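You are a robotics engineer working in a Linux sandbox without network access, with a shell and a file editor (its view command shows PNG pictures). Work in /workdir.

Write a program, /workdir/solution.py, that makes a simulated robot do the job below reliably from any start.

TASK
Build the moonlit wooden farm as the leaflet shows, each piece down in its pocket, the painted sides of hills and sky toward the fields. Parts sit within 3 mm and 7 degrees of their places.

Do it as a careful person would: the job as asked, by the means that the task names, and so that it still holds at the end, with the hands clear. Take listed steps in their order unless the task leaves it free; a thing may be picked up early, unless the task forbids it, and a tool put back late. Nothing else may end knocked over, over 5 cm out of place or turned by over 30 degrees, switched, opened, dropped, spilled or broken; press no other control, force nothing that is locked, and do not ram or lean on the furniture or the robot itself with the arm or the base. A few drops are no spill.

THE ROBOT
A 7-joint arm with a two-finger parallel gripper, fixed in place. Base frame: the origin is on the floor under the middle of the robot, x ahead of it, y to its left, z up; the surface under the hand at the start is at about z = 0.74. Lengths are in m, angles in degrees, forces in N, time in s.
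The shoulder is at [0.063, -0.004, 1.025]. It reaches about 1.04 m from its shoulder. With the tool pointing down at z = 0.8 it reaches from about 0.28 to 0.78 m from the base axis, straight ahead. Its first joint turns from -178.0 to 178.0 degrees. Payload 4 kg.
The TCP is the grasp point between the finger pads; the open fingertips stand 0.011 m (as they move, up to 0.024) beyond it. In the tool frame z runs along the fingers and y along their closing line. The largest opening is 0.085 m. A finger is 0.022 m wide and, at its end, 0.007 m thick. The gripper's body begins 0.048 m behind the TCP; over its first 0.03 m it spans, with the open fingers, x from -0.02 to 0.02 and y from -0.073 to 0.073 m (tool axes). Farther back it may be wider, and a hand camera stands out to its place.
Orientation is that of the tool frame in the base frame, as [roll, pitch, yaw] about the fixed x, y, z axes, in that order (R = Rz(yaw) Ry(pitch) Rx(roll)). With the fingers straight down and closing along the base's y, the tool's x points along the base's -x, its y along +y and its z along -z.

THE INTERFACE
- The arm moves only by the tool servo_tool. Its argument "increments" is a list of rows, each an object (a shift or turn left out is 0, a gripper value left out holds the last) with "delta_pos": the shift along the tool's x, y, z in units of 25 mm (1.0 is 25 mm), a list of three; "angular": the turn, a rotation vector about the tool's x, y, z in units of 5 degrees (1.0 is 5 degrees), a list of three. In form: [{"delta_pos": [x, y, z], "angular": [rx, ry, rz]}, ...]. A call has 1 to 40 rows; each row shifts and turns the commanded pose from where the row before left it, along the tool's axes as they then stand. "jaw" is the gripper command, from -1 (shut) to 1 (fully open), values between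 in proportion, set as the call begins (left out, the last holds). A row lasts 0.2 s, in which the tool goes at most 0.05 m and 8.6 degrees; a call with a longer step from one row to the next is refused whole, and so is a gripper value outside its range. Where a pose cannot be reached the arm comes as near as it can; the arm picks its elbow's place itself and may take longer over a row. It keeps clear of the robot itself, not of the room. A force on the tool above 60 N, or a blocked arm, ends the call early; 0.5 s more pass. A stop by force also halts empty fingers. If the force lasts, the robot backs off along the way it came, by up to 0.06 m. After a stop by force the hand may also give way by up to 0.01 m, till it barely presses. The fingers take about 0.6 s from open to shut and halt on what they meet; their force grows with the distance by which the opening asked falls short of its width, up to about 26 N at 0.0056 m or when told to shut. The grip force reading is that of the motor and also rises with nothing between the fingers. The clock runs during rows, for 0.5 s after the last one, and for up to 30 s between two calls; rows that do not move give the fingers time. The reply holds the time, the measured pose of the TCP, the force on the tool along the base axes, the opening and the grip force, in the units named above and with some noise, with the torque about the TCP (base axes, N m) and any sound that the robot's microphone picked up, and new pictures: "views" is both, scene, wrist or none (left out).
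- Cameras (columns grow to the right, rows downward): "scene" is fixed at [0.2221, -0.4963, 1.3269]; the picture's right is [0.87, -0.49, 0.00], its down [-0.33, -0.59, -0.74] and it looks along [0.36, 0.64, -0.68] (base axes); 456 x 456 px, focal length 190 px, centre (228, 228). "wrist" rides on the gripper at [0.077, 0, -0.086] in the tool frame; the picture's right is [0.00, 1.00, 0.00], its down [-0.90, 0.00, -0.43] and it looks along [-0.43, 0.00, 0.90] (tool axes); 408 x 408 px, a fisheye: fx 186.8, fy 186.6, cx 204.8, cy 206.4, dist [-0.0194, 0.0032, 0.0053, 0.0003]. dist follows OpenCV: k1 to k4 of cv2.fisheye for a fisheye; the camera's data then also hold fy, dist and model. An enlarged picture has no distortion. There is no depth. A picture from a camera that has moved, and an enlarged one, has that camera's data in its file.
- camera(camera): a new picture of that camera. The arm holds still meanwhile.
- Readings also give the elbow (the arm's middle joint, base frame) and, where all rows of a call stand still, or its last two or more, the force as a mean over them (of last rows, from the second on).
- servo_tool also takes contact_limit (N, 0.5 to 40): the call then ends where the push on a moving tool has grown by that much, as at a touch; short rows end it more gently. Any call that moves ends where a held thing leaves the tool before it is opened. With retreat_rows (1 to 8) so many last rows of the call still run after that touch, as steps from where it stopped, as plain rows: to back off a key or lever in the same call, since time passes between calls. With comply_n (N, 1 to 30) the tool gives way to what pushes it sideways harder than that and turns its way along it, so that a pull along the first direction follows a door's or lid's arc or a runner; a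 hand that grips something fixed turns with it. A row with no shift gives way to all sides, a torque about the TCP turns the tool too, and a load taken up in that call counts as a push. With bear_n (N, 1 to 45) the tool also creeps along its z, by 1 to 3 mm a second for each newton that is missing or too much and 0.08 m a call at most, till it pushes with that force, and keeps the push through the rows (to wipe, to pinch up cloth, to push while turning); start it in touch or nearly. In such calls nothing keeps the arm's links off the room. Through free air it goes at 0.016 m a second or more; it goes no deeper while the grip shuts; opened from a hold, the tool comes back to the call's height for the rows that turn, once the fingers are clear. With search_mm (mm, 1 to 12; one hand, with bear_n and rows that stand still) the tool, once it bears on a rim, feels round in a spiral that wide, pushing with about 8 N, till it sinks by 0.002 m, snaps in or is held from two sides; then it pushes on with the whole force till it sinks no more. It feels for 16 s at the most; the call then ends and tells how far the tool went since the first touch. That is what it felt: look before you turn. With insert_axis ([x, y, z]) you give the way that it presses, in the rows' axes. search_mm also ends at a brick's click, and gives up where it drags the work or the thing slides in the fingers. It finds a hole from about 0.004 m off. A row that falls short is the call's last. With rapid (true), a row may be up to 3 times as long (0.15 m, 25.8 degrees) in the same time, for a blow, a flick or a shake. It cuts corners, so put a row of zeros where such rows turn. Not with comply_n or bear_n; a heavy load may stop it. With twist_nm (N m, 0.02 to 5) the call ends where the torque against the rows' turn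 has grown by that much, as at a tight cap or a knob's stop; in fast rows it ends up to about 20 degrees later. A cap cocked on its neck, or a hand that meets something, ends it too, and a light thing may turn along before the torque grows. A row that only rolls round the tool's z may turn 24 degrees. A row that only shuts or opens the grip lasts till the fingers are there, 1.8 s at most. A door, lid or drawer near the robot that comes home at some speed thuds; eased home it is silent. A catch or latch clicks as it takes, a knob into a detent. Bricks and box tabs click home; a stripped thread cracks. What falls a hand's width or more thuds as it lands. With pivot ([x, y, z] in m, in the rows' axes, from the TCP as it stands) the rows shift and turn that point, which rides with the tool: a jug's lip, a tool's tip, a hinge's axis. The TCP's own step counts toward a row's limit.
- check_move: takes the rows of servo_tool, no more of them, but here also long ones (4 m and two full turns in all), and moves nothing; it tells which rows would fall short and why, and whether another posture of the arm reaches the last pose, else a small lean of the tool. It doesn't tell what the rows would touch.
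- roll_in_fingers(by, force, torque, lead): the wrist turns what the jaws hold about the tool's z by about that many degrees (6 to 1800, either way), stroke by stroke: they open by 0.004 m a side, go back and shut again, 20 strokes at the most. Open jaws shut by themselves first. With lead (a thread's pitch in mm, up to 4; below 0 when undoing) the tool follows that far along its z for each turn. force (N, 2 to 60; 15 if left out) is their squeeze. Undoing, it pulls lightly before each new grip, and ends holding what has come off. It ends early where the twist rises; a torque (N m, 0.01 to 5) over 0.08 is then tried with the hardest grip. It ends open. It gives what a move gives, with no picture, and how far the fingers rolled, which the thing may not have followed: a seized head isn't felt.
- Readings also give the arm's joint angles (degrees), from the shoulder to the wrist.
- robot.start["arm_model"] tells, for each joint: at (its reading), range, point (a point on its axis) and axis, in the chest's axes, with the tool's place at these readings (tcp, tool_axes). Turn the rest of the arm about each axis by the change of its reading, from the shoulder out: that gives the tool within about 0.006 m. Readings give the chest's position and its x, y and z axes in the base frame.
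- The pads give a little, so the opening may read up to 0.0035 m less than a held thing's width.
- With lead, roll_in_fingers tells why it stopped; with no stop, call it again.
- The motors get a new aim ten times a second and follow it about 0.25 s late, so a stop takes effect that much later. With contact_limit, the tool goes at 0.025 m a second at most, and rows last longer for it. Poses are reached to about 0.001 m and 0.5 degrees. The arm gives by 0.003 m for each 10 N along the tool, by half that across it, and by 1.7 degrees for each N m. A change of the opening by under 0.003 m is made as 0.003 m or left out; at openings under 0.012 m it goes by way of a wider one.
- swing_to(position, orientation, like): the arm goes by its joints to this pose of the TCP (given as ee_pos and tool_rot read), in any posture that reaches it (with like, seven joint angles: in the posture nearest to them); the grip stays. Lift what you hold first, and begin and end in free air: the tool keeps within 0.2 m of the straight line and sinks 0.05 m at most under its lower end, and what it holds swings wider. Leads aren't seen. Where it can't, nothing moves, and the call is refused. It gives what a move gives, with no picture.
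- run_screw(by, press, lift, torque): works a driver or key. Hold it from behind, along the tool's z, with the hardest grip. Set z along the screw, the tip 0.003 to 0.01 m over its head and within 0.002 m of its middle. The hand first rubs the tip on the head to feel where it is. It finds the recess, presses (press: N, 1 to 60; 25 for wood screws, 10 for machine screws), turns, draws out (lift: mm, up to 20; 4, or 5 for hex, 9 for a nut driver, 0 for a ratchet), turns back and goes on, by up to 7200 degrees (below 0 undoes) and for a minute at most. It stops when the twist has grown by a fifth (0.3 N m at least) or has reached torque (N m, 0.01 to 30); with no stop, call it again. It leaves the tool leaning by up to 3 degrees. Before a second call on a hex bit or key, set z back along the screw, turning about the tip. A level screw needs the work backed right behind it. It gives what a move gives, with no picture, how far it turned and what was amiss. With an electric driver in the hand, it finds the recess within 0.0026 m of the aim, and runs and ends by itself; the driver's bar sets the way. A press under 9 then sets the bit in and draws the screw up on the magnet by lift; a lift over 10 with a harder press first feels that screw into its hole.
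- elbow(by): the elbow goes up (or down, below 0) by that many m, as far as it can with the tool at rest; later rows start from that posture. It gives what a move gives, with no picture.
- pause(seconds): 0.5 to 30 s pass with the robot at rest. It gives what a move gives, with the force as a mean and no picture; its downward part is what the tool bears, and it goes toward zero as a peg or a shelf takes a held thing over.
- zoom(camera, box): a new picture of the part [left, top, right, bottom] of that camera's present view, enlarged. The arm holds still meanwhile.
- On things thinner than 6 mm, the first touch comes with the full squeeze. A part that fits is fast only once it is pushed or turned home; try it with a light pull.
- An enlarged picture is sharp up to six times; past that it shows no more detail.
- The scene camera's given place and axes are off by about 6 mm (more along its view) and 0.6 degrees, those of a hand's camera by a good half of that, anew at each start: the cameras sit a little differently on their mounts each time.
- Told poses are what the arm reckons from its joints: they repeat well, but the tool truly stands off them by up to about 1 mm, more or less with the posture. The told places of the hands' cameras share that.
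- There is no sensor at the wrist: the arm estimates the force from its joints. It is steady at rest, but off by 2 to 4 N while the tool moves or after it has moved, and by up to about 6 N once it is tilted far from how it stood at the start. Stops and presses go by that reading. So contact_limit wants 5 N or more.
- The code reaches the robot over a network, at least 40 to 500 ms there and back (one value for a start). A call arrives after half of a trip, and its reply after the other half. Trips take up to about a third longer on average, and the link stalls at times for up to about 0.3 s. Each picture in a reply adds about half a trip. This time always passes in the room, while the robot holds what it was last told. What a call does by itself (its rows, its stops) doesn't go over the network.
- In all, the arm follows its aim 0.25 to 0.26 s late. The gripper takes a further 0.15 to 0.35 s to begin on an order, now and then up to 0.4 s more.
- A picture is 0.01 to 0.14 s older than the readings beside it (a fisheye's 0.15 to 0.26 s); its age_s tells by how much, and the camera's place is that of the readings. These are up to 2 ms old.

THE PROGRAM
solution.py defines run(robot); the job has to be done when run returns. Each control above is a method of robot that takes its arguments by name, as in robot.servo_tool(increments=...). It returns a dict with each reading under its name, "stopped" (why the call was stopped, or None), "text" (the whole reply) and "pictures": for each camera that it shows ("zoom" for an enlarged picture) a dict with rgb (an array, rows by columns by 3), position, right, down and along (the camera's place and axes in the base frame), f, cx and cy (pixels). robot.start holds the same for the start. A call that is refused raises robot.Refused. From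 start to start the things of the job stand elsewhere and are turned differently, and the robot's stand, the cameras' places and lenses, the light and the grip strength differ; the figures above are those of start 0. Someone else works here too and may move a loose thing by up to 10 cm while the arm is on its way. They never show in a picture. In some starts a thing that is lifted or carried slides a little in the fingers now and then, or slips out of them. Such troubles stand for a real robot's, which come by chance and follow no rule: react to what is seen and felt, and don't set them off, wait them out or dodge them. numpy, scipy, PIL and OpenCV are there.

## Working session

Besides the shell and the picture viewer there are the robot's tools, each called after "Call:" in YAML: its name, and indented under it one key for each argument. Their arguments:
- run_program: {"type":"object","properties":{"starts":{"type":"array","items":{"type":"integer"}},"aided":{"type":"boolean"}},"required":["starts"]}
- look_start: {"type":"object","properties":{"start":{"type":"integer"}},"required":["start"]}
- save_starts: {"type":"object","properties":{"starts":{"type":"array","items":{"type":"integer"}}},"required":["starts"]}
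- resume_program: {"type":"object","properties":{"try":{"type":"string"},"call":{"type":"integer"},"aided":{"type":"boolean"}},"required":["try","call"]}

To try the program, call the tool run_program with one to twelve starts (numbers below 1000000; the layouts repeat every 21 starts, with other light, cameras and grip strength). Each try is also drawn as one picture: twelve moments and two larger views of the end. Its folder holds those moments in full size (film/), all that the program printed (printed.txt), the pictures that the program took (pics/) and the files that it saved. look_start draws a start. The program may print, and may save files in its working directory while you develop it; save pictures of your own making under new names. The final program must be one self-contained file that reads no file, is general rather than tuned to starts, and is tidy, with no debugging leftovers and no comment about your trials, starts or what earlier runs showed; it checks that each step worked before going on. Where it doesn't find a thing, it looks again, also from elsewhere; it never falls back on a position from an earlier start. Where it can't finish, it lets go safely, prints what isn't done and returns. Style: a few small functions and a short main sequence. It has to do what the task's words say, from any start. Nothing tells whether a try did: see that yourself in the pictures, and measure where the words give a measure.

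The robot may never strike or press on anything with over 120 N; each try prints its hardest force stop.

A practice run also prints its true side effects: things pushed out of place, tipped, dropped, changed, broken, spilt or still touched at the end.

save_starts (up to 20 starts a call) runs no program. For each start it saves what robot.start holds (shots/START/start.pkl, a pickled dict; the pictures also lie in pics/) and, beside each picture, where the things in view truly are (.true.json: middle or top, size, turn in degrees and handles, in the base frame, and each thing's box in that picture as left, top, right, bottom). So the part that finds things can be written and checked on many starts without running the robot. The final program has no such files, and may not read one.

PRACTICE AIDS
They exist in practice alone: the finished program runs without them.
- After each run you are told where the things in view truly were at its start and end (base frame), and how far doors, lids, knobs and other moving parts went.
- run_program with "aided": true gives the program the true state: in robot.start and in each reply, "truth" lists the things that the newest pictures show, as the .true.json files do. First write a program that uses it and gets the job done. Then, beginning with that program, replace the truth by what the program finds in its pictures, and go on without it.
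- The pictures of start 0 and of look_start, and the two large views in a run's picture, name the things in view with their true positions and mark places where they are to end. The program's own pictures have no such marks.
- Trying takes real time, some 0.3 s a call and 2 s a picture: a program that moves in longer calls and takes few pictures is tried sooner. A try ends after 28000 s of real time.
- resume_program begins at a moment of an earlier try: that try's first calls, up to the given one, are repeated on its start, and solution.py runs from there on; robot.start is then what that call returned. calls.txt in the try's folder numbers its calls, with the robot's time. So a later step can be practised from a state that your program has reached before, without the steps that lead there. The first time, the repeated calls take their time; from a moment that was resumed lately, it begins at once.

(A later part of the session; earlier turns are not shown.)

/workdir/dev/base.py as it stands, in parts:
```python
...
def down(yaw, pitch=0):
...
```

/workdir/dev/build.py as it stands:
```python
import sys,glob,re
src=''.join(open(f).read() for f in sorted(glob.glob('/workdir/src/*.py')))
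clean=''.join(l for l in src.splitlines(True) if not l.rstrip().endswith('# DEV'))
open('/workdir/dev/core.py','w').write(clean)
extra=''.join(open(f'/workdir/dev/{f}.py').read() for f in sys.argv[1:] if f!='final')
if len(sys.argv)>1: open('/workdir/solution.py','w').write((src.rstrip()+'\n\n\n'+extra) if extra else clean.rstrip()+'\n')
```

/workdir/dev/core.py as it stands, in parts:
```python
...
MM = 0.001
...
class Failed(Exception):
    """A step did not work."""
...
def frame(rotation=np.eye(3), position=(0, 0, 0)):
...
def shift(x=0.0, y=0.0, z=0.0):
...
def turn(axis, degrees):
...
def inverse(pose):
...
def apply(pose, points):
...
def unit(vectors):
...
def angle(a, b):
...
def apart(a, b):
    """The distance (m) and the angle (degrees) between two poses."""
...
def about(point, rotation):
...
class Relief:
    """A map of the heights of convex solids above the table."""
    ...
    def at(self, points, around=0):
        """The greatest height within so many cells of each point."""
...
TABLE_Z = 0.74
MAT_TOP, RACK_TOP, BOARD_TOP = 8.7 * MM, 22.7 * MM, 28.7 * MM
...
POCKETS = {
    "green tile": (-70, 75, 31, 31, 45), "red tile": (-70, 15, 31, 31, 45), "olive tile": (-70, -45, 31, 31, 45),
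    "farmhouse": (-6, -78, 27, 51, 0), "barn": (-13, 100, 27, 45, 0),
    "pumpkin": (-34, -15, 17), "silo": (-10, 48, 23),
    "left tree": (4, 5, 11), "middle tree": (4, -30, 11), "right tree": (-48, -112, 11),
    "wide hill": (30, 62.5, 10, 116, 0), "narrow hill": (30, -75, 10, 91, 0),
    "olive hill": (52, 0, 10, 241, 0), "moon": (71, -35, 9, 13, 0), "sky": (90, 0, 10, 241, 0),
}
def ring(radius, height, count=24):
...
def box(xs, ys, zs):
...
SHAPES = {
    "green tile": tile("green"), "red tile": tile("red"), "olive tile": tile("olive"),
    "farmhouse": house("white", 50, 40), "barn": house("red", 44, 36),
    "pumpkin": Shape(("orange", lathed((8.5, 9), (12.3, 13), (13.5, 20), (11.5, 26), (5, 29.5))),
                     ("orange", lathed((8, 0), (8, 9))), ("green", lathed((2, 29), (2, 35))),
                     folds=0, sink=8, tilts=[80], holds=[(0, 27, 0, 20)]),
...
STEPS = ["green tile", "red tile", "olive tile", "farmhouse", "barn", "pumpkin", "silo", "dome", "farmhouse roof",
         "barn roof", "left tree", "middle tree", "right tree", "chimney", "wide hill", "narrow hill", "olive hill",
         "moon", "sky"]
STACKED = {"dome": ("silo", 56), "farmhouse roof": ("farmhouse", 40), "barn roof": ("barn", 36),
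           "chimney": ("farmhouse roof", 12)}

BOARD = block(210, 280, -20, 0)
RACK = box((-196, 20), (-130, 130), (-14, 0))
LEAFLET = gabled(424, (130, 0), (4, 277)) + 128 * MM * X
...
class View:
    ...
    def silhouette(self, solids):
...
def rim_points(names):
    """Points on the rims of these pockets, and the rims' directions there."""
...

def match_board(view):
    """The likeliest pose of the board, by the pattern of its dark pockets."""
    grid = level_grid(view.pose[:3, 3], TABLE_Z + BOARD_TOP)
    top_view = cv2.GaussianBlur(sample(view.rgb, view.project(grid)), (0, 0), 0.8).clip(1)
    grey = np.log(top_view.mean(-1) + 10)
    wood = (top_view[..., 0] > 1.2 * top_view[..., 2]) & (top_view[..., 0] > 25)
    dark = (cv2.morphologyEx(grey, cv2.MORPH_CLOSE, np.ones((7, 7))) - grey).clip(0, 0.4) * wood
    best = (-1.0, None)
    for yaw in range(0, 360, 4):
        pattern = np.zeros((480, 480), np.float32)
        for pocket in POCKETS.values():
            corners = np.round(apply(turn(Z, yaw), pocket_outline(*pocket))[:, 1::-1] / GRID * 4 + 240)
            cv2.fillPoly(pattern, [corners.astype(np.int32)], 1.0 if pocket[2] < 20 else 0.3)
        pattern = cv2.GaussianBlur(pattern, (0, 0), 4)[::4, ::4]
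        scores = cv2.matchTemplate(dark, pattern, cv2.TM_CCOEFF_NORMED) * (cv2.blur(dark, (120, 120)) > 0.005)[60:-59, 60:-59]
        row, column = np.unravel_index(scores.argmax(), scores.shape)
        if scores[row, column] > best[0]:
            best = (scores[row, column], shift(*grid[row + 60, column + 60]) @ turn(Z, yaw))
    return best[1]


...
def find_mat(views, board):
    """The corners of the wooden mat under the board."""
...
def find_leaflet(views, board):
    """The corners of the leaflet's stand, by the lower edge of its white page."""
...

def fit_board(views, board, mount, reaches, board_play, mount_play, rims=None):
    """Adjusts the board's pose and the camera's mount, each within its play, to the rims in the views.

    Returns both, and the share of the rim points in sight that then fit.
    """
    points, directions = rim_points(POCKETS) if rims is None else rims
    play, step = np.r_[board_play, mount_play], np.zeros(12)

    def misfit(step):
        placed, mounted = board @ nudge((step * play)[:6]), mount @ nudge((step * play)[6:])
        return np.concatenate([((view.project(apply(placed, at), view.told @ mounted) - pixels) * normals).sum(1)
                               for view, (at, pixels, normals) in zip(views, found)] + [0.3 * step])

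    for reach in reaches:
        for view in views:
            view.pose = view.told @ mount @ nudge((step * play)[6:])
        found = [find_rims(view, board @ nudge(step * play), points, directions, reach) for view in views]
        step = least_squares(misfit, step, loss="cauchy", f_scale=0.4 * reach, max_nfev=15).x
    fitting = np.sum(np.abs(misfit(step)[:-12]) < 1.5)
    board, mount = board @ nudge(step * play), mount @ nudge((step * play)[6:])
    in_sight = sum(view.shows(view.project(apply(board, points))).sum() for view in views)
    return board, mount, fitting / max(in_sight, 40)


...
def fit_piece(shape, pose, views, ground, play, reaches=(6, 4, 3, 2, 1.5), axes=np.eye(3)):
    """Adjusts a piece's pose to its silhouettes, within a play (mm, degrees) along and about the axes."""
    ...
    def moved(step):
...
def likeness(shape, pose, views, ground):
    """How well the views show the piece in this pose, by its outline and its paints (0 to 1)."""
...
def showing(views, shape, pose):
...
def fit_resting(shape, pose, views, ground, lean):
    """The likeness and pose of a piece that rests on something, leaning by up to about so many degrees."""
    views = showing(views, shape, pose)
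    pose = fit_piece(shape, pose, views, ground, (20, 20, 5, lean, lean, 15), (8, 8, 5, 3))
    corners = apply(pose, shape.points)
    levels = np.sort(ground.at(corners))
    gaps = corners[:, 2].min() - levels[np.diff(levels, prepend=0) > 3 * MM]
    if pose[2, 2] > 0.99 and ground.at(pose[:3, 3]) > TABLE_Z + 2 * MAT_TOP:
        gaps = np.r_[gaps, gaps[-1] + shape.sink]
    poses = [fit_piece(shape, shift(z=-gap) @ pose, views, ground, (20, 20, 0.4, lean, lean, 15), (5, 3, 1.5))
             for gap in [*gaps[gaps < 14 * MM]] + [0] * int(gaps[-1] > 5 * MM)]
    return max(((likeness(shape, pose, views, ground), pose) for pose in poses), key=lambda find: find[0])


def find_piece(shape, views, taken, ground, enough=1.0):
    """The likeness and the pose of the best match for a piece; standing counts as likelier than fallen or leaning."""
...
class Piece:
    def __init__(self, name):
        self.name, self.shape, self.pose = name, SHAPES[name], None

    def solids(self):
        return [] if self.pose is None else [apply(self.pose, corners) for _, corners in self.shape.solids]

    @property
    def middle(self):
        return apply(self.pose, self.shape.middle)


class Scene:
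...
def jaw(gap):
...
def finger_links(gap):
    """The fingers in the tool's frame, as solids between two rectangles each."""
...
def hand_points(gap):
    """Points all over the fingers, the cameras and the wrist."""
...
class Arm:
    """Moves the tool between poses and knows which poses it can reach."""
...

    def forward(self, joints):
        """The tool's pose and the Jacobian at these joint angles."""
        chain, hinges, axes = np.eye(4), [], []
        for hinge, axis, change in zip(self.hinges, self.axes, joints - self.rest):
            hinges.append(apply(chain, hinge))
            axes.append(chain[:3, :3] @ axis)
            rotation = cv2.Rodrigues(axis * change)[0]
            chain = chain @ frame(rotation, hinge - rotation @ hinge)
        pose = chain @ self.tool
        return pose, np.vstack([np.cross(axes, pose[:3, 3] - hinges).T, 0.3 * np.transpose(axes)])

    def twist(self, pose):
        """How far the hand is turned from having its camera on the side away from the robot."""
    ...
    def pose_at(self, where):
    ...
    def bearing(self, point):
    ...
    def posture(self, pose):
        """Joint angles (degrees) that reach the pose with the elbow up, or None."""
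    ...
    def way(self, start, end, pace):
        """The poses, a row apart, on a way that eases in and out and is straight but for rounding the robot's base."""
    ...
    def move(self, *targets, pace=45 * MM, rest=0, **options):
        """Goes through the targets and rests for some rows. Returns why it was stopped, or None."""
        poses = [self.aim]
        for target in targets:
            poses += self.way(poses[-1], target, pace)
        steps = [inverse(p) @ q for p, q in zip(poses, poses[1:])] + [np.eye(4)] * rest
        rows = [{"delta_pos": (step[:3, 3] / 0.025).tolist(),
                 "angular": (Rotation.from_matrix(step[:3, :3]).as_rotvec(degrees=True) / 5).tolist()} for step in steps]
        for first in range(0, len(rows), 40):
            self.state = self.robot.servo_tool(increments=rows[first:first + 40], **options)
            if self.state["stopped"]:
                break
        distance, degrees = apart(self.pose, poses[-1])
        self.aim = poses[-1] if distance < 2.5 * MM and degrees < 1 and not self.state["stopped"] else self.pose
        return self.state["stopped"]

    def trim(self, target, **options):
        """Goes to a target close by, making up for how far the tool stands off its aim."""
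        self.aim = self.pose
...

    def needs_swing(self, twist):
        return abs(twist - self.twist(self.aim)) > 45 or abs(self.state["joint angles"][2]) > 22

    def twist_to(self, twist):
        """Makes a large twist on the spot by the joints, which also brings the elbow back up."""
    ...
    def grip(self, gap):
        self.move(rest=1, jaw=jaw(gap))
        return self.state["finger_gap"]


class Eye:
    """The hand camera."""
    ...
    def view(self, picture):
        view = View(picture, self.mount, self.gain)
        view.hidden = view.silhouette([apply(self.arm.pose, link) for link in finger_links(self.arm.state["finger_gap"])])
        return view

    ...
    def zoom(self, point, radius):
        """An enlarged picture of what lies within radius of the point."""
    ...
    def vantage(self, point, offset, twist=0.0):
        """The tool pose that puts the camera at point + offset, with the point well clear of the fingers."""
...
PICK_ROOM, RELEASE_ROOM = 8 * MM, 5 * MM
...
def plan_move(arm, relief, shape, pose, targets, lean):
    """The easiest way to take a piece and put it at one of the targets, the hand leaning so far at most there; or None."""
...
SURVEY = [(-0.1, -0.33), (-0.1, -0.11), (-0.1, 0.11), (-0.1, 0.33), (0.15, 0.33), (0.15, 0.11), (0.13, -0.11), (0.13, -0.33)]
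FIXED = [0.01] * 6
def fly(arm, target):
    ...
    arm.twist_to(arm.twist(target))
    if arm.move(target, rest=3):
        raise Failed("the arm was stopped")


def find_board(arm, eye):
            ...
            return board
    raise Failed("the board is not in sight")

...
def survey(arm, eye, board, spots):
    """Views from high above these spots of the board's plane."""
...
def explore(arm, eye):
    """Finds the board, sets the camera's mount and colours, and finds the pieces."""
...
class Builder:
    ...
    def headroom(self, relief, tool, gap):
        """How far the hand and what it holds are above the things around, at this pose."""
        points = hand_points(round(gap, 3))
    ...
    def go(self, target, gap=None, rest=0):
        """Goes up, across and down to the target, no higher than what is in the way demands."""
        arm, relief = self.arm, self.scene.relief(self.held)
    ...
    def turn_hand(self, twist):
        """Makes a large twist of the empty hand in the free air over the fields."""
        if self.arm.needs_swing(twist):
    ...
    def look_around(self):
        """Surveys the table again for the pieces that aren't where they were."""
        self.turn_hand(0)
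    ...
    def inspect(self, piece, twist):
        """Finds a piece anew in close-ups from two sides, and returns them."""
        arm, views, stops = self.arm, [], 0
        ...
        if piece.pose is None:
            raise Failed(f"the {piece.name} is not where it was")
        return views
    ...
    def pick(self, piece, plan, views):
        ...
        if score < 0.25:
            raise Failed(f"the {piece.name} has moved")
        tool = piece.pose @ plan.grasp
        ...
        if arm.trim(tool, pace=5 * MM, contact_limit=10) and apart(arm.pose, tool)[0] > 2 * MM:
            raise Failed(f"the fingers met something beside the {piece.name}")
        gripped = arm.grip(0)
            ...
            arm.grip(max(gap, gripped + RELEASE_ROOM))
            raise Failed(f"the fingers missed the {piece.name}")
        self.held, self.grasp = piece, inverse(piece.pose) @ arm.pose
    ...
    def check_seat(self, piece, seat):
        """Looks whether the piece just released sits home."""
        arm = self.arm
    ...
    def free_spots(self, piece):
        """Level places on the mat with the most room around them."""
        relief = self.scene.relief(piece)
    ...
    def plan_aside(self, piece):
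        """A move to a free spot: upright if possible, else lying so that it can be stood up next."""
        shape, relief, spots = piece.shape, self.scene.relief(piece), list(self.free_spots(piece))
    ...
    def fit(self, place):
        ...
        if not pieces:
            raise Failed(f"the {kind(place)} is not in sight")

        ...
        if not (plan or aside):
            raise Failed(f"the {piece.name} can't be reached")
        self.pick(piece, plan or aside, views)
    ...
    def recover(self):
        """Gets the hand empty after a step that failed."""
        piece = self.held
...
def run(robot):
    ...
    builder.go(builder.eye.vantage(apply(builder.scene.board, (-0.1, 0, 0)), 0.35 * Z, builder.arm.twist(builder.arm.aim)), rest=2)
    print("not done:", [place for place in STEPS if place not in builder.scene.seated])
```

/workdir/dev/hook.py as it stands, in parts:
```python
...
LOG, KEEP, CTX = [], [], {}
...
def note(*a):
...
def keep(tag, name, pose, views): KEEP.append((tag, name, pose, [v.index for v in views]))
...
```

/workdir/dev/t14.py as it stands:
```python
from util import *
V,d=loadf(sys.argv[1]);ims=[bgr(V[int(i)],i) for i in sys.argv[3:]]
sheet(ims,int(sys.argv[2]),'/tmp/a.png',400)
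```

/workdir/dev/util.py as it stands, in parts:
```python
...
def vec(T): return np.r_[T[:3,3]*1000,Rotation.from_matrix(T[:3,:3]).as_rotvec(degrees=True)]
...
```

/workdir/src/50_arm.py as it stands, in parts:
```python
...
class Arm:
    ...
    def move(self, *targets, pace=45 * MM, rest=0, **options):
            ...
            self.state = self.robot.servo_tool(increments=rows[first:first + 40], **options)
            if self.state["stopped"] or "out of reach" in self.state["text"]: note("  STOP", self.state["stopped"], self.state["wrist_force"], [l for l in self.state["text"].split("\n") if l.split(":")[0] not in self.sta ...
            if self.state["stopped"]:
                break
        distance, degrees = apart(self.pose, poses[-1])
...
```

View /tmp/a.png

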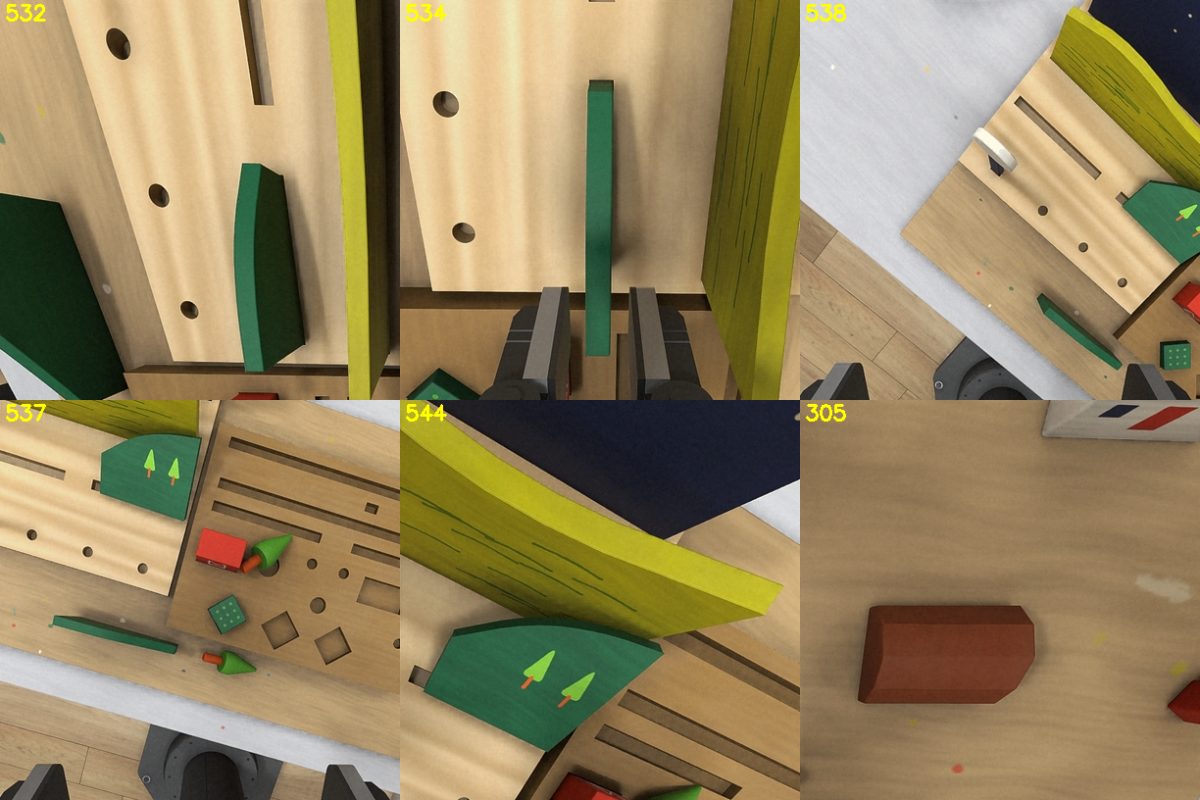

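```bash
cd /workdir
python3 - <<'E'
import re
def sub(f,a,b,n=1):
    s=open(f).read(); assert a in s,(f,a); open(f,'w').write(s.replace(a,b) if n==0 else s.replace(a,b,n))
k='src/20_kit.py'
sub(k,'sink=10','sink=8',0); sub(k,'sink=13','sink=15'); sub(k,'("farmhouse roof", 12)','("farmhouse roof", 10)')
sub(k,'RACK = box((-196, 20), (-130, 130), (-14, 0))','RACK = box((-106, 110), (-130, 130), (-14, 0))')
a='src/50_arm.py'
sub(a,'''            if self.state["stopped"] or "out of reach" in self.state["text"]: note("  STOP", self.state["stopped"], self.state["wrist_force"], [l for l in self.state["text"].split("\\n") if l.split(":")[0] not in self.state])  # DEV
''','''            if self.state["stopped"] and "as was asked" not in self.state["stopped"] or "reach" in self.state["text"]: note("  STOP", self.state["stopped"], self.state["wrist_force"], [l for l in self.state["text"].split("\\n") if l.split(":")[0] not in self.state])  # DEV
''')
sub(a,'''        self.aim = poses[-1] if distance < 2.5 * MM and degrees < 1 and not self.state["stopped"] else self.pose
''','''        if (distance > 3 * MM or degrees > 1.5) and not options.get("contact_limit"): note("  SHORT", distance * 1000, degrees, self.state["joint angles"])  # DEV
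        self.aim = poses[-1] if distance < 1.8 * MM and degrees < 0.9 and not self.state["stopped"] else self.pose
''')
s=open(a).read()
i,j=s.index('    def trim('),s.index('    def needs_swing')
s=s[:i]+'''    def travel(self, *targets, **options):
        """Moves through what should be free air."""
        if self.move(*targets, **options):
            raise Failed(self.state["stopped"])

    def settle(self, target, point):
        """Goes to the target and, as the arm moves in coarse steps, lines a point of the tool up by slight tilts."""
        self.travel(target, pace=6 * MM)
        for attempt in range(8):
            lever = self.pose[:3, :3] @ point
            miss = (apply(target, point) - apply(self.pose, point)) * (1, 1, 0)
            if np.linalg.norm(miss) < (0.25 + 0.03 * attempt) * MM:
                break
            if np.linalg.norm(miss) > 0.75 * MM or attempt % 3 == 2 or apart(self.aim, target)[1] > 1.5:
                self.travel(shift(*miss) @ self.aim)
            else:
                self.travel(about(self.aim[:3, 3], turn(np.cross(lever, miss), np.degrees(1 / (lever @ lever)))) @ self.aim)
        self.attempts = attempt  # DEV

    def press(self, way, force):
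        """Shifts the tool slowly along the way until it meets this force, and eases off again."""
        target = shift(*way) @ self.aim
        stopped = self.move(target, pace=max(1.5 * MM, np.linalg.norm(way) / 14), contact_limit=force)
        short = (target[:3, 3] - self.pose[:3, 3]) @ unit(way)
        reached = shift(*-short * unit(way)) @ target
        self.aim = reached if stopped else target
        if not stopped and short > MM:
            self.move(reached)

'''+s[j:]
open(a,'w').write(s)
u='src/70_setup.py'
sub(u,'''    if arm.move(target, rest=3):
        raise Failed("the arm was stopped")
''','''    arm.travel(target, rest=3)
''')
b='src/40_board.py'
sub(b,'def match_board(view):\n    """The likeliest pose of the board, by the pattern of its dark pockets."""','def match_board(view, empty=tuple(POCKETS)):\n    """The likeliest pose of the board, by the dark pattern of its empty pockets."""')
sub(b,'for pocket in POCKETS.values():\n            corners = np.round','for pocket in map(POCKETS.get, empty):\n            corners = np.round')
sub(b,'mount_play, rims=None):','mount_play, empty=tuple(POCKETS)):')
sub(b,'rim_points(POCKETS) if rims is None else rims','rim_points(empty)')
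E
cat > src/47_scene.py <<'E'
# ---------------------------------------------------------------- what stands where

def kind(place):
    return "tree" if place.endswith("tree") else place


class Piece:
    def __init__(self, name):
        self.name, self.shape, self.pose = name, SHAPES[name], None

    def solids(self):
        return [] if self.pose is None else [apply(self.pose, corners) for _, corners in self.shape.solids]

    @property
    def middle(self):
        return apply(self.pose, self.shape.middle)

    @property
    def top(self):
        return apply(self.pose, self.shape.points)[:, 2].max()


class Scene:
    """The board, its surroundings and the pieces, as far as they have been seen.

    The rack's frame has the sky's slot where the board's frame has it; that slot is the place called "rack".
    """

    def __init__(self, board, views):
        self.board, self.mat, self.leaflet = board, find_mat(views, board), find_leaflet(views, board)
        self.pieces = [Piece(name) for name in sorted([*SHAPES, "tree", "tree"], key=lambda name: -SHAPES[name].radius)]
        self.sky, self.rack, self.seated = self.pieces[0], None, {}
        front = apply(inverse(board), self.mat)[:, 0].min() / MM - 40
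        self.table = apply(board, box((front, front + 650), (-600, 600), (-29, 20)))
        self.move_board(board)
        self.search(views, [self.sky])
        if self.sky.pose is None:
            raise Failed("the sky is not in sight")
        self.rack = frame(board[:3, :3], (*self.sky.middle[:2], TABLE_Z + RACK_TOP)) @ shift(-POCKETS["sky"][0] * MM)
        self.sky.pose = None
        self.move_board(board)

    def move_board(self, board):
        """Notes where the board is now, with all that sits in it."""
        for piece in self.seated.values():
            piece.pose = board @ inverse(self.board) @ piece.pose
        self.board = board
        self.ground = Relief([self.mat, apply(board, BOARD)] + ([] if self.rack is None else [apply(self.rack, RACK)]))

    def empty_pockets(self):
        return [place for place in POCKETS if place not in self.seated]

    def loose(self, name):
        return [piece for piece in self.pieces if piece.name == name and piece not in self.seated.values()]

    def seat(self, place):
        """The pose in which a piece sits home in that place."""
        if place in STACKED:
            return self.seated[STACKED[place][0]].pose @ shift(z=STACKED[place][1] * MM)
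        if place == "rack":
            return self.rack @ shift(POCKETS["sky"][0] * MM, 0, -RACK_DEPTH)
        x, y, *size = POCKETS[place]
        return self.board @ shift(x * MM, y * MM, -SHAPES[kind(place)].sink) @ turn(Z, sum(size[2:]))

    def relief(self, *without):
        solids = [solid for piece in self.pieces if piece not in without for solid in piece.solids()]
        return Relief([self.leaflet] + solids, self.ground)

    def search(self, views, pieces, enough=0.7):
        """Looks in the views for those of the pieces whose place isn't known."""
        for piece in pieces:
            if piece.pose is None:
                known = [self.leaflet] + [solid for other in self.pieces for solid in other.solids()]
                taken = [cv2.dilate(view.silhouette(known), np.ones((5, 5))) + 1 - view.silhouette([self.table]) for view in views]
                score, pose = find_piece(piece.shape, views, taken, self.ground, enough)
                piece.pose = pose if score > 0.35 else None
                piece.score = score; keep('find', piece.name, pose, views)  # DEV
                if score < 0.55: note('  find', piece.name, score, None if pose is None else (vec(inverse(self.board) @ pose)[:3], round(angle(Z, pose[:3, 2]))))  # DEV


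E
sed -i 's/^MAT_TOP, RACK_TOP, BOARD_TOP = .*/MAT_TOP, RACK_TOP, BOARD_TOP, RACK_DEPTH = 8.7 * MM, 22.7 * MM, 28.7 * MM, 10 * MM/' src/20_kit.py
sed -i 's/gaps = np.r_\[gaps, gaps\[-1\] + shape.sink\]/gaps = np.r_[gaps, gaps[-1] + (shape.sink if levels[-1] > TABLE_Z + RACK_TOP + 3 * MM else RACK_DEPTH)]/' src/45_pieces.py
cat > src/80_job.py <<'E'
# ---------------------------------------------------------------- building

# Where a piece is tried, in turn, around the place at which its pocket is seen.
PECKS = np.vstack([np.zeros((2, 3)), ring(0.9, 0, 4), ring(1.7, 0, 7)]) * MM


class Builder:
    def __init__(self, robot):
        self.arm = Arm(robot)
        self.eye = Eye(self.arm)
        self.scene = explore(self.arm, self.eye)
        self.held = self.grasp = self.origin = None
        self.sky_aside = False
        keep("board", "", self.scene.board, [])  # DEV

    # moving about

    def headroom(self, relief, tool, gap):
        """How far the hand and what it holds are above the things around, at this pose."""
        points = hand_points(round(gap, 3))
        if self.held:
            points = np.vstack([points, apply(inverse(self.grasp), self.held.shape.cloud)])
        points = apply(tool, points)
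        return (points[:, 2] - relief.at(points, 4)).min()

    def above(self, tool, gap=None):
        """The lowest pose straight above, at which the hand is clear of everything."""
        room = self.headroom(self.scene.relief(self.held), tool, gap or self.arm.gap)
        return shift(z=max(0, 0.015 - room)) @ tool

    def go(self, target, gap=None, rest=3):
        """Goes up, across and down to the target, no higher than what is in the way demands."""
        arm, relief = self.arm, self.scene.relief(self.held)
        ends = [frame(pose[:3, :3], (*pose[:2, 3], 0)) for pose in (arm.aim, target)]
        height = 0.012 - min(self.headroom(relief, pose, max(gap or 0, arm.gap)) for pose in ends + arm.way(*ends, 12 * MM))
        corners = [shift(z=max(height, pose[2, 3])) @ end for pose, end in zip((arm.aim, target), ends)]
        if height > arm.aim[2, 3] + 2 * MM:
            arm.travel(corners[0], pace=25 * MM)
        arm.travel(corners[1], *[target] * int(height > target[2, 3]), rest=rest, **({"jaw": jaw(gap)} if gap else {}))

    def turn_hand(self, twist):
        """Makes a large twist of the empty hand in the free air over the fields."""
        arm = self.arm
        if arm.needs_swing(twist):
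            self.go(arm.pose_at(np.r_[apply(self.scene.board, (-0.05, 0, 0.21)), 0, 0, 0, arm.twist(arm.aim)]), rest=0)
            arm.twist_to(twist)

    # looking

    def look_around(self):
        """Surveys the table again for the pieces that aren't where they were."""
        scene = self.scene
        self.turn_hand(0)
        self.go(self.eye.vantage(apply(scene.board, (-0.1, 0, 0)), 0.4 * Z), 0.085, rest=0)
        views = survey(self.arm, self.eye, scene.board, SURVEY)
        for piece in scene.pieces:
            if piece.pose is not None and piece not in scene.seated.values():
                if likeness(piece.shape, piece.pose, showing(views, piece.shape, piece.pose), scene.ground) < 0.3:
                    note("  gone", piece.name)  # DEV
                    piece.pose = None
        scene.search(views, scene.pieces)

    def close_ups(self, piece):
        ends = [0] if piece.shape.size[1] < 0.2 else (-0.09, 0.09)
        radius = min(piece.shape.radius + 0.025, 0.085)
        return [self.eye.zoom(apply(piece.pose, piece.shape.middle + end * Y), radius) for end in ends]

    def viewpoints(self, piece, twist):
        """Poses within reach from which nothing hides the piece."""
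        arm, others, peak = self.arm, self.scene.relief(piece), np.r_[piece.middle[:2], piece.top]
        outward = apply(turn(Z, arm.bearing(peak)), -Y)
        for aside in ((0, 0.08), (0, -0.08), (-0.08, 0), (0.06, 0), (0, 0)):
            for lean, height in ((0, 0.16), (20, 0.16), (-15, 0.16), (35, 0.16), (-15, 0.23)):
                tool = arm.pose_at(np.r_[peak + height * Z, lean * outward, twist])
                tool = self.above(shift(*(tool[:2, :2] @ aside)) @ tool @ shift(*-self.eye.place[:3, 3]), 0.07)
                sight = np.linspace(peak, (tool @ self.eye.place)[:3, 3], 60)
                if (sight[:, 2] > others.at(sight, 2)).all() and arm.posture(tool) is not None:
                    yield tool
                    break
        yield self.eye.vantage(peak, 0.35 * Z, twist)

    def inspect(self, piece, twist):
        """Finds a piece anew in close-ups from two sides, and returns them."""
        self.turn_hand(twist)
        views = []
        for tool in itertools.islice(self.viewpoints(piece, twist), 2):
            self.go(tool, 0.07)
            views += self.close_ups(piece)
        before = piece.pose  # DEV
        score, piece.pose = fit_resting(piece.shape, piece.pose, views, self.scene.ground, 0.01)
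        keep("inspect", piece.name, piece.pose, views)  # DEV
        if piece.shape.radius < 0.05 or score < 0.45:
            piece.pose = None
            self.scene.search(views, [piece], 0.85)
        if piece.pose is None:
            raise Failed(f"the {piece.name} is not where it was")
        note("  inspect", score, piece.score, vec(inverse(self.scene.board) @ piece.pose)[:3], "tilt", round(angle(Z, piece.pose[:3, 2])), "moved", apart(before, piece.pose)[0] * 1000)  # DEV
        return views

    def check_grasp(self):
        """Measures how the piece sits in the fingers."""
        piece, tool, ground = self.held, self.arm.pose, self.scene.ground
        piece.pose = tool @ inverse(self.grasp)
        views = self.close_ups(piece)
        firm = fit_piece(piece.shape, piece.pose, views, ground, (0.5, 0.5, 0.15, 0.3, 0.3, 0.2), (3, 1.5, 1), tool[:3, :3])
        slid = fit_piece(piece.shape, piece.pose, views, ground, (4, 0.5, 4, 0.5, 6, 0.3), (12, 8, 5, 3, 1.5, 1), tool[:3, :3])
        scores = [likeness(piece.shape, pose, views, ground) for pose in (firm, slid)]
        pose = slid if scores[1] > scores[0] + 0.07 else firm
        note("  inhand", *scores, "SLID" * (pose is slid), "foot", tool[:3, :3].T @ (pose - piece.pose)[:3, 3] * 1000, "rot", vec(inverse(tool) @ pose @ inverse(piece.pose) @ tool)[3:], "alt", tool[:3, :3].T @ (slid - firm)[:3, 3] * 1000, "gap", self.arm.gap * 1000); keep("held0", piece.name, piece.pose, views); keep("held", piece.name, pose, views)  # DEV
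        piece.pose, self.grasp = pose, inverse(pose) @ tool

    def fit_pockets(self, plank, empty, point, radius=0.07):
        """The pose of the board or the rack by the rims of the empty pockets around a point, or None."""
        view = self.eye.zoom(point, radius)
        view.hidden += cv2.dilate(view.silhouette([solid for piece in self.scene.pieces for solid in piece.solids()]), np.ones((5, 5)))
        pose, _, share = fit_board([view], plank, self.eye.mount, (4, 2, 1, 1), (1, 1, 0.1, 0.01, 0.01, 0.1), FIXED, empty)
        note("  board", share, vec(inverse(plank) @ pose)[[0, 1, 2, 5]].round(2).tolist()); keep("plank", "", pose, [view])  # DEV
        return pose if share > 0.6 else None

    def check_board(self, point):
        """Measures where the board is, and looks for it from higher up if it has been moved."""
        scene, empty = self.scene, self.scene.empty_pockets()
        board = self.fit_pockets(scene.board, empty, point)
        if board is None:
            back = self.arm.aim
            self.go(self.eye.vantage(scene.board[:3, 3], 0.36 * Z, self.arm.twist(back)))
            self.held.pose = self.arm.pose @ inverse(self.grasp)
            for guess in (scene.board, match_board(self.eye.zoom(scene.board[:3, 3], 0.25), empty)):
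                board = self.fit_pockets(guess, empty, guess[:3, 3], 0.15) if board is None else board
        if board is None:
            raise Failed("the board is not in sight")
        scene.move_board(board)

    def check_place(self, place, twin):
        """Holds the piece beside its place and measures both; returns the pose in which it will sit."""
        scene, arm, shape = self.scene, self.arm, self.held.shape
        seat = scene.seat(place)
        home = seat @ twin @ self.grasp
        aside = 0.025 * seat[:3, 0] if shape.folds == 1 else -0.045 * unit(home[:3, 0] * (1, 1, 0))
        self.go(self.above(shift(*aside + (shape.sink + 0.012) * Z) @ home))
        self.check_grasp()
        point = seat[:3, 3] + min(shape.size[1] / 2, 0.08) * unit(home[:3, 0] * (1, 1, 0))
        if place == "rack":
            rack = self.fit_pockets(scene.rack, ["sky"], point)
            scene.rack = scene.rack if rack is None else rack
        else:
            self.check_board(point)
        if place in STACKED:
            base = scene.seated[STACKED[place][0]]
            views = self.close_ups(base)
            views[0].hidden += views[0].silhouette(self.held.solids())
            before = base.pose  # DEV
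            base.pose = fit_piece(base.shape, base.pose, views, scene.ground, (0.5, 0.5, 0.05, 0.3, 0.3, 1), (3, 2, 1, 1))
            note("  base", likeness(base.shape, base.pose, views, scene.ground), vec(inverse(before) @ base.pose)); keep("base", base.name, base.pose, views)  # DEV
        return scene.seat(place) @ twin

    def check_seat(self, piece, seat):
        """Looks whether the piece just released sits home."""
        arm, ground = self.arm, self.scene.ground
        arm.travel(shift(z=piece.top + 0.054 - arm.pose[2, 3]) @ arm.aim, pace=20 * MM, rest=3)
        views = self.close_ups(piece)
        piece.pose = fit_piece(piece.shape, seat, views, ground, (0.3, 0.3, 0.5, 0.5, 0.5, 1), (5, 3, 1.5, 1))
        score = likeness(piece.shape, piece.pose, views, ground)
        note("  seat", score, vec(inverse(seat) @ piece.pose)); keep("seat", piece.name, piece.pose, views)  # DEV
        if score < 0.3 or apart(piece.pose, seat)[0] > 4 * MM or angle(piece.pose[:3, 2], seat[:3, 2]) > 6:
            raise Failed(f"the {piece.name} does not sit home")
        piece.pose = seat

    # handling

    def pick(self, piece, plan, views):
        """Takes a last look at the piece from just above it, and grips it."""
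        arm, gap, ground = self.arm, plan.width + PICK_ROOM, self.scene.ground
        self.turn_hand(arm.twist(piece.pose @ plan.grasp))
        rise = piece.top - apply(piece.pose @ plan.grasp, hand_points(gap))[:, 2].min()
        self.go(self.above(shift(z=rise + 0.025) @ piece.pose @ plan.grasp, gap), gap)
        last = self.close_ups(piece)
        before = piece.pose  # DEV
        piece.pose = fit_piece(piece.shape, piece.pose, views + last, ground, (5, 5, 0.3, 0.01, 0.01, 3), (3, 1.5, 1))
        score = likeness(piece.shape, piece.pose, last, ground)
        keep("hover", piece.name, piece.pose, last)  # DEV
        if score < 0.25:
            raise Failed(f"the {piece.name} has moved")
        tool = piece.pose @ plan.grasp
        upward = unit(Z - tool[2, 1] * tool[:3, 1]) * (rise + 0.006)
        arm.travel(shift(*upward) @ tool, pace=10 * MM)
        arm.press(-upward, 10)
        if apart(arm.pose, tool)[0] > 3 * MM:
            raise Failed(f"the fingers met something beside the {piece.name}")
        arm.grip(0)
        note("  grip", score, apart(before, piece.pose)[0] * 1000, "gap", arm.gap * 1000, plan.width * 1000, vec(inverse(tool) @ arm.pose))  # DEV
        if abs(arm.gap - plan.width) > 4 * MM:
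            arm.grip(max(gap, arm.gap + RELEASE_ROOM))
            raise Failed(f"the fingers missed the {piece.name}")
        off = inverse(tool) @ arm.pose
        self.held, self.origin = piece, piece.pose
        self.grasp = plan.grasp @ shift(off[0, 3], 0, off[2, 3]) @ turn(Y, np.degrees(off[0, 2]))

    def lower(self, seat, depth, force):
        """Lowers the held piece over this depth into a pose; tells whether it got all the way down."""
        arm, home = self.arm, seat @ self.grasp
        self.go(self.above(shift(z=depth + 0.008) @ home), rest=0)
        arm.settle(shift(z=depth + 0.003) @ home, inverse(self.grasp)[:3, 3])
        first = home[:3, :3].T @ (arm.pose @ inverse(self.grasp) - seat)[:3, 3] * 1000  # DEV
        arm.press(-(depth + 0.006) * Z, force)
        note("  down", "n", arm.attempts, first[:2], home[:3, :3].T @ (arm.pose @ inverse(self.grasp) - seat)[:3, 3] * 1000, arm.state["wrist_force"], "j3", arm.state["joint angles"][2], "MISS" * int(arm.pose[2, 3] - home[2, 3] > 2.5 * MM))  # DEV
        if arm.gap < 4 * MM:
            raise Failed(f"the {self.held.name} has slipped out")
        return arm.pose[2, 3] - home[2, 3] < 2.5 * MM

    def release(self):
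        piece, self.held = self.held, None
        piece.pose = self.arm.pose @ inverse(self.grasp)
        self.arm.grip(max(self.arm.gap + RELEASE_ROOM, 0.0135))

    def insert(self, place, twin):
        """Puts the held piece into its place; where it lands on the rim, it is lifted and tried anew."""
        piece = self.held
        for peck in PECKS:
            seat = self.check_place(place, twin)
            if self.lower(shift(*peck) @ seat, RACK_DEPTH if place == "rack" else piece.shape.sink, 14):
                self.release()
                return self.check_seat(piece, seat)
        raise Failed(f"the {piece.name} does not go in")

    def put_down(self, target):
        self.go(self.above(target @ self.grasp))
        self.check_grasp()
        depth = max(0, self.scene.ground.at(target[:3, 3]) - apply(target, self.held.shape.points)[:, 2].min())
        for peck in PECKS[:1 if depth < 4 * MM else None]:
            if self.lower(shift(*peck) @ target, depth, 10):
                break
        self.release()

    # choosing what to do

    def free_spots(self, piece):
        """Level places on the mat with the most room around them."""
        relief = self.scene.relief(piece)
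        room = cv2.distanceTransform(np.uint8(np.abs(relief.heights - TABLE_Z - MAT_TOP) < MM), cv2.DIST_L2, 5)
        for _ in range(2):
            cell = np.array(np.unravel_index(room.argmax(), room.shape))
            cv2.circle(room, cell[::-1].tolist(), 50, 0, -1)
            yield shift(*(cell - Relief.CELLS // 2) * Relief.CELL, TABLE_Z + MAT_TOP)

    def plan_aside(self, piece):
        """A move to a free spot: upright if possible, else lying so that it can be stood up next."""
        shape, relief, spots = piece.shape, self.scene.relief(piece), list(self.free_spots(piece))

        def targets(rest):
            rest = rest @ shift(*-shape.middle)
            rest = shift(z=-apply(rest, shape.points)[:, 2].min()) @ rest
            return [spot @ turn(Z, yaw) @ rest for spot in spots for yaw in range(0, 360, 30)]

        plan = plan_move(self.arm, relief, shape, piece.pose, targets(shape.rests[0]), 55)
        if plan and plan.cost < 260:
            return plan
        for rest in sorted(shape.rests[1:], key=lambda rest: -rest[2, 2]):
            for target in targets(rest):
                after = plan_move(self.arm, relief, shape, target, targets(shape.rests[0]), 55)
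                twins = shape.twins if shape.folds else [turn(Z, flip - np.degrees(np.arctan2(piece.pose[2, 1], piece.pose[2, 0]))) for flip in (0, 180)]
                first = after and after.cost < 260 and plan_move(self.arm, relief, shape, piece.pose, [target @ twin for twin in twins], 55)
                if first:
                    return first
        return plan

    def plan_into(self, piece, place):
        if piece is self.scene.sky and piece.pose[:3, 0] @ self.scene.board[:3, 0] < 0:
            piece.pose = piece.pose @ turn(Z, 180)
        targets = [self.scene.seat(place) @ twin for twin in piece.shape.twins]
        return plan_move(self.arm, self.scene.relief(piece), piece.shape, piece.pose, targets, 20)

    def behind_sky(self, piece):
        x, y, _ = apply(inverse(self.scene.seat("rack")), piece.middle)
        return piece.shape.radius < 0.05 and -0.05 < x < 0.13 and abs(y) < 0.2

    def bring(self, piece, place, twist=0.0):
        """Moves a piece into a place, or else does something that makes this possible; tells whether it is there."""
        views = self.inspect(piece, twist)
        plan = self.plan_into(piece, place)
        if plan:
            note("  plan", plan.cost, vec(plan.grasp)[:3], "pitch", angle(-Z, plan.grasp[:3, 2]), "twist", round(self.arm.twist(piece.pose @ plan.grasp)), round(self.arm.twist(plan.target @ plan.grasp)))  # DEV
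            self.pick(piece, plan, views)
            self.insert(place, inverse(self.scene.seat(place)) @ plan.target)
            return True
        plan = self.plan_aside(piece)
        if plan:
            note("  plan ASIDE", plan.cost, vec(plan.grasp)[:3], "pitch", angle(-Z, plan.grasp[:3, 2]), "tilt", angle(Z, plan.target[:3, 2]))  # DEV
            self.pick(piece, plan, views)
            self.put_down(plan.target)
        elif self.behind_sky(piece) and not self.sky_aside:
            note("  SKY ASIDE")  # DEV
            self.sky_aside = self.bring(self.scene.sky, "olive hill")
        else:
            raise Failed(f"the {piece.name} can't be reached")
        return False

    def advance(self, place):
        """One try at filling a place."""
        scene, pieces = self.scene, self.scene.loose(kind(place))
        if any(piece.pose is None for piece in pieces + [scene.sky]):
            self.look_around()
        plans = {piece: self.plan_into(piece, place) for piece in pieces if piece.pose is not None}
        if not plans:
            raise Failed(f"the {kind(place)} is not in sight")
        piece = min(plans, key=lambda piece: plans[piece].cost if plans[piece] else 1000 - piece.pose[2, 2])
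        if self.sky_aside and not self.behind_sky(piece):
            note("  SKY BACK")  # DEV
            self.sky_aside = not self.bring(scene.sky, "rack")
        elif self.bring(piece, place, self.arm.twist(piece.pose @ plans[piece].grasp) if plans[piece] else 0):
            scene.seated[place] = piece

    def recover(self):
        """Gets the hand empty after a step that failed."""
        try:
            if self.held and self.arm.gap > 4 * MM:
                self.put_down(self.origin)
        except Failed:
            pass
        if self.held:
            self.arm.grip(self.arm.gap + 0.015)
            self.held.pose, self.held = None, None


def run(robot):
    builder = Builder(robot)
    for place in STEPS:
        for _ in range(6):
            if place in builder.scene.seated or place in STACKED and STACKED[place][0] not in builder.scene.seated:
                break
            if len(LOG) > 420: break  # DEV
            note("STEP", place)  # DEV
            try:
                builder.advance(place)
            except Failed as trouble:
                note("  FAILED", trouble)  # DEV
                builder.recover()
                if "reached" in str(trouble):
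                    break
    builder.go(builder.eye.vantage(apply(builder.scene.board, (-0.1, 0, 0)), 0.35 * Z, builder.arm.twist(builder.arm.aim)), rest=2)
    builder.eye.zoom(builder.scene.board[:3, 3], 0.15)  # DEV
    print("not done:", [place for place in STEPS if place not in builder.scene.seated])
E
python3 - <<'E'
a='/workdir/src/50_arm.py';s=open(a).read()
s=s.replace('''    def forward(self''','''    @property
    def gap(self):
        return self.state["finger_gap"]

    def forward(self''',1).replace('''jaw=jaw(gap))
        return self.state["finger_gap"]
''','''jaw=jaw(gap))
''').replace('finger_links(self.arm.state["finger_gap"])','finger_links(self.arm.gap)')
open(a,'w').write(s)
E
python3 dev/build.py hook; python3 -m pyflakes dev/core.py; python3 -c "import solution"
```

```text
python3.13: No module named pyflakes
```

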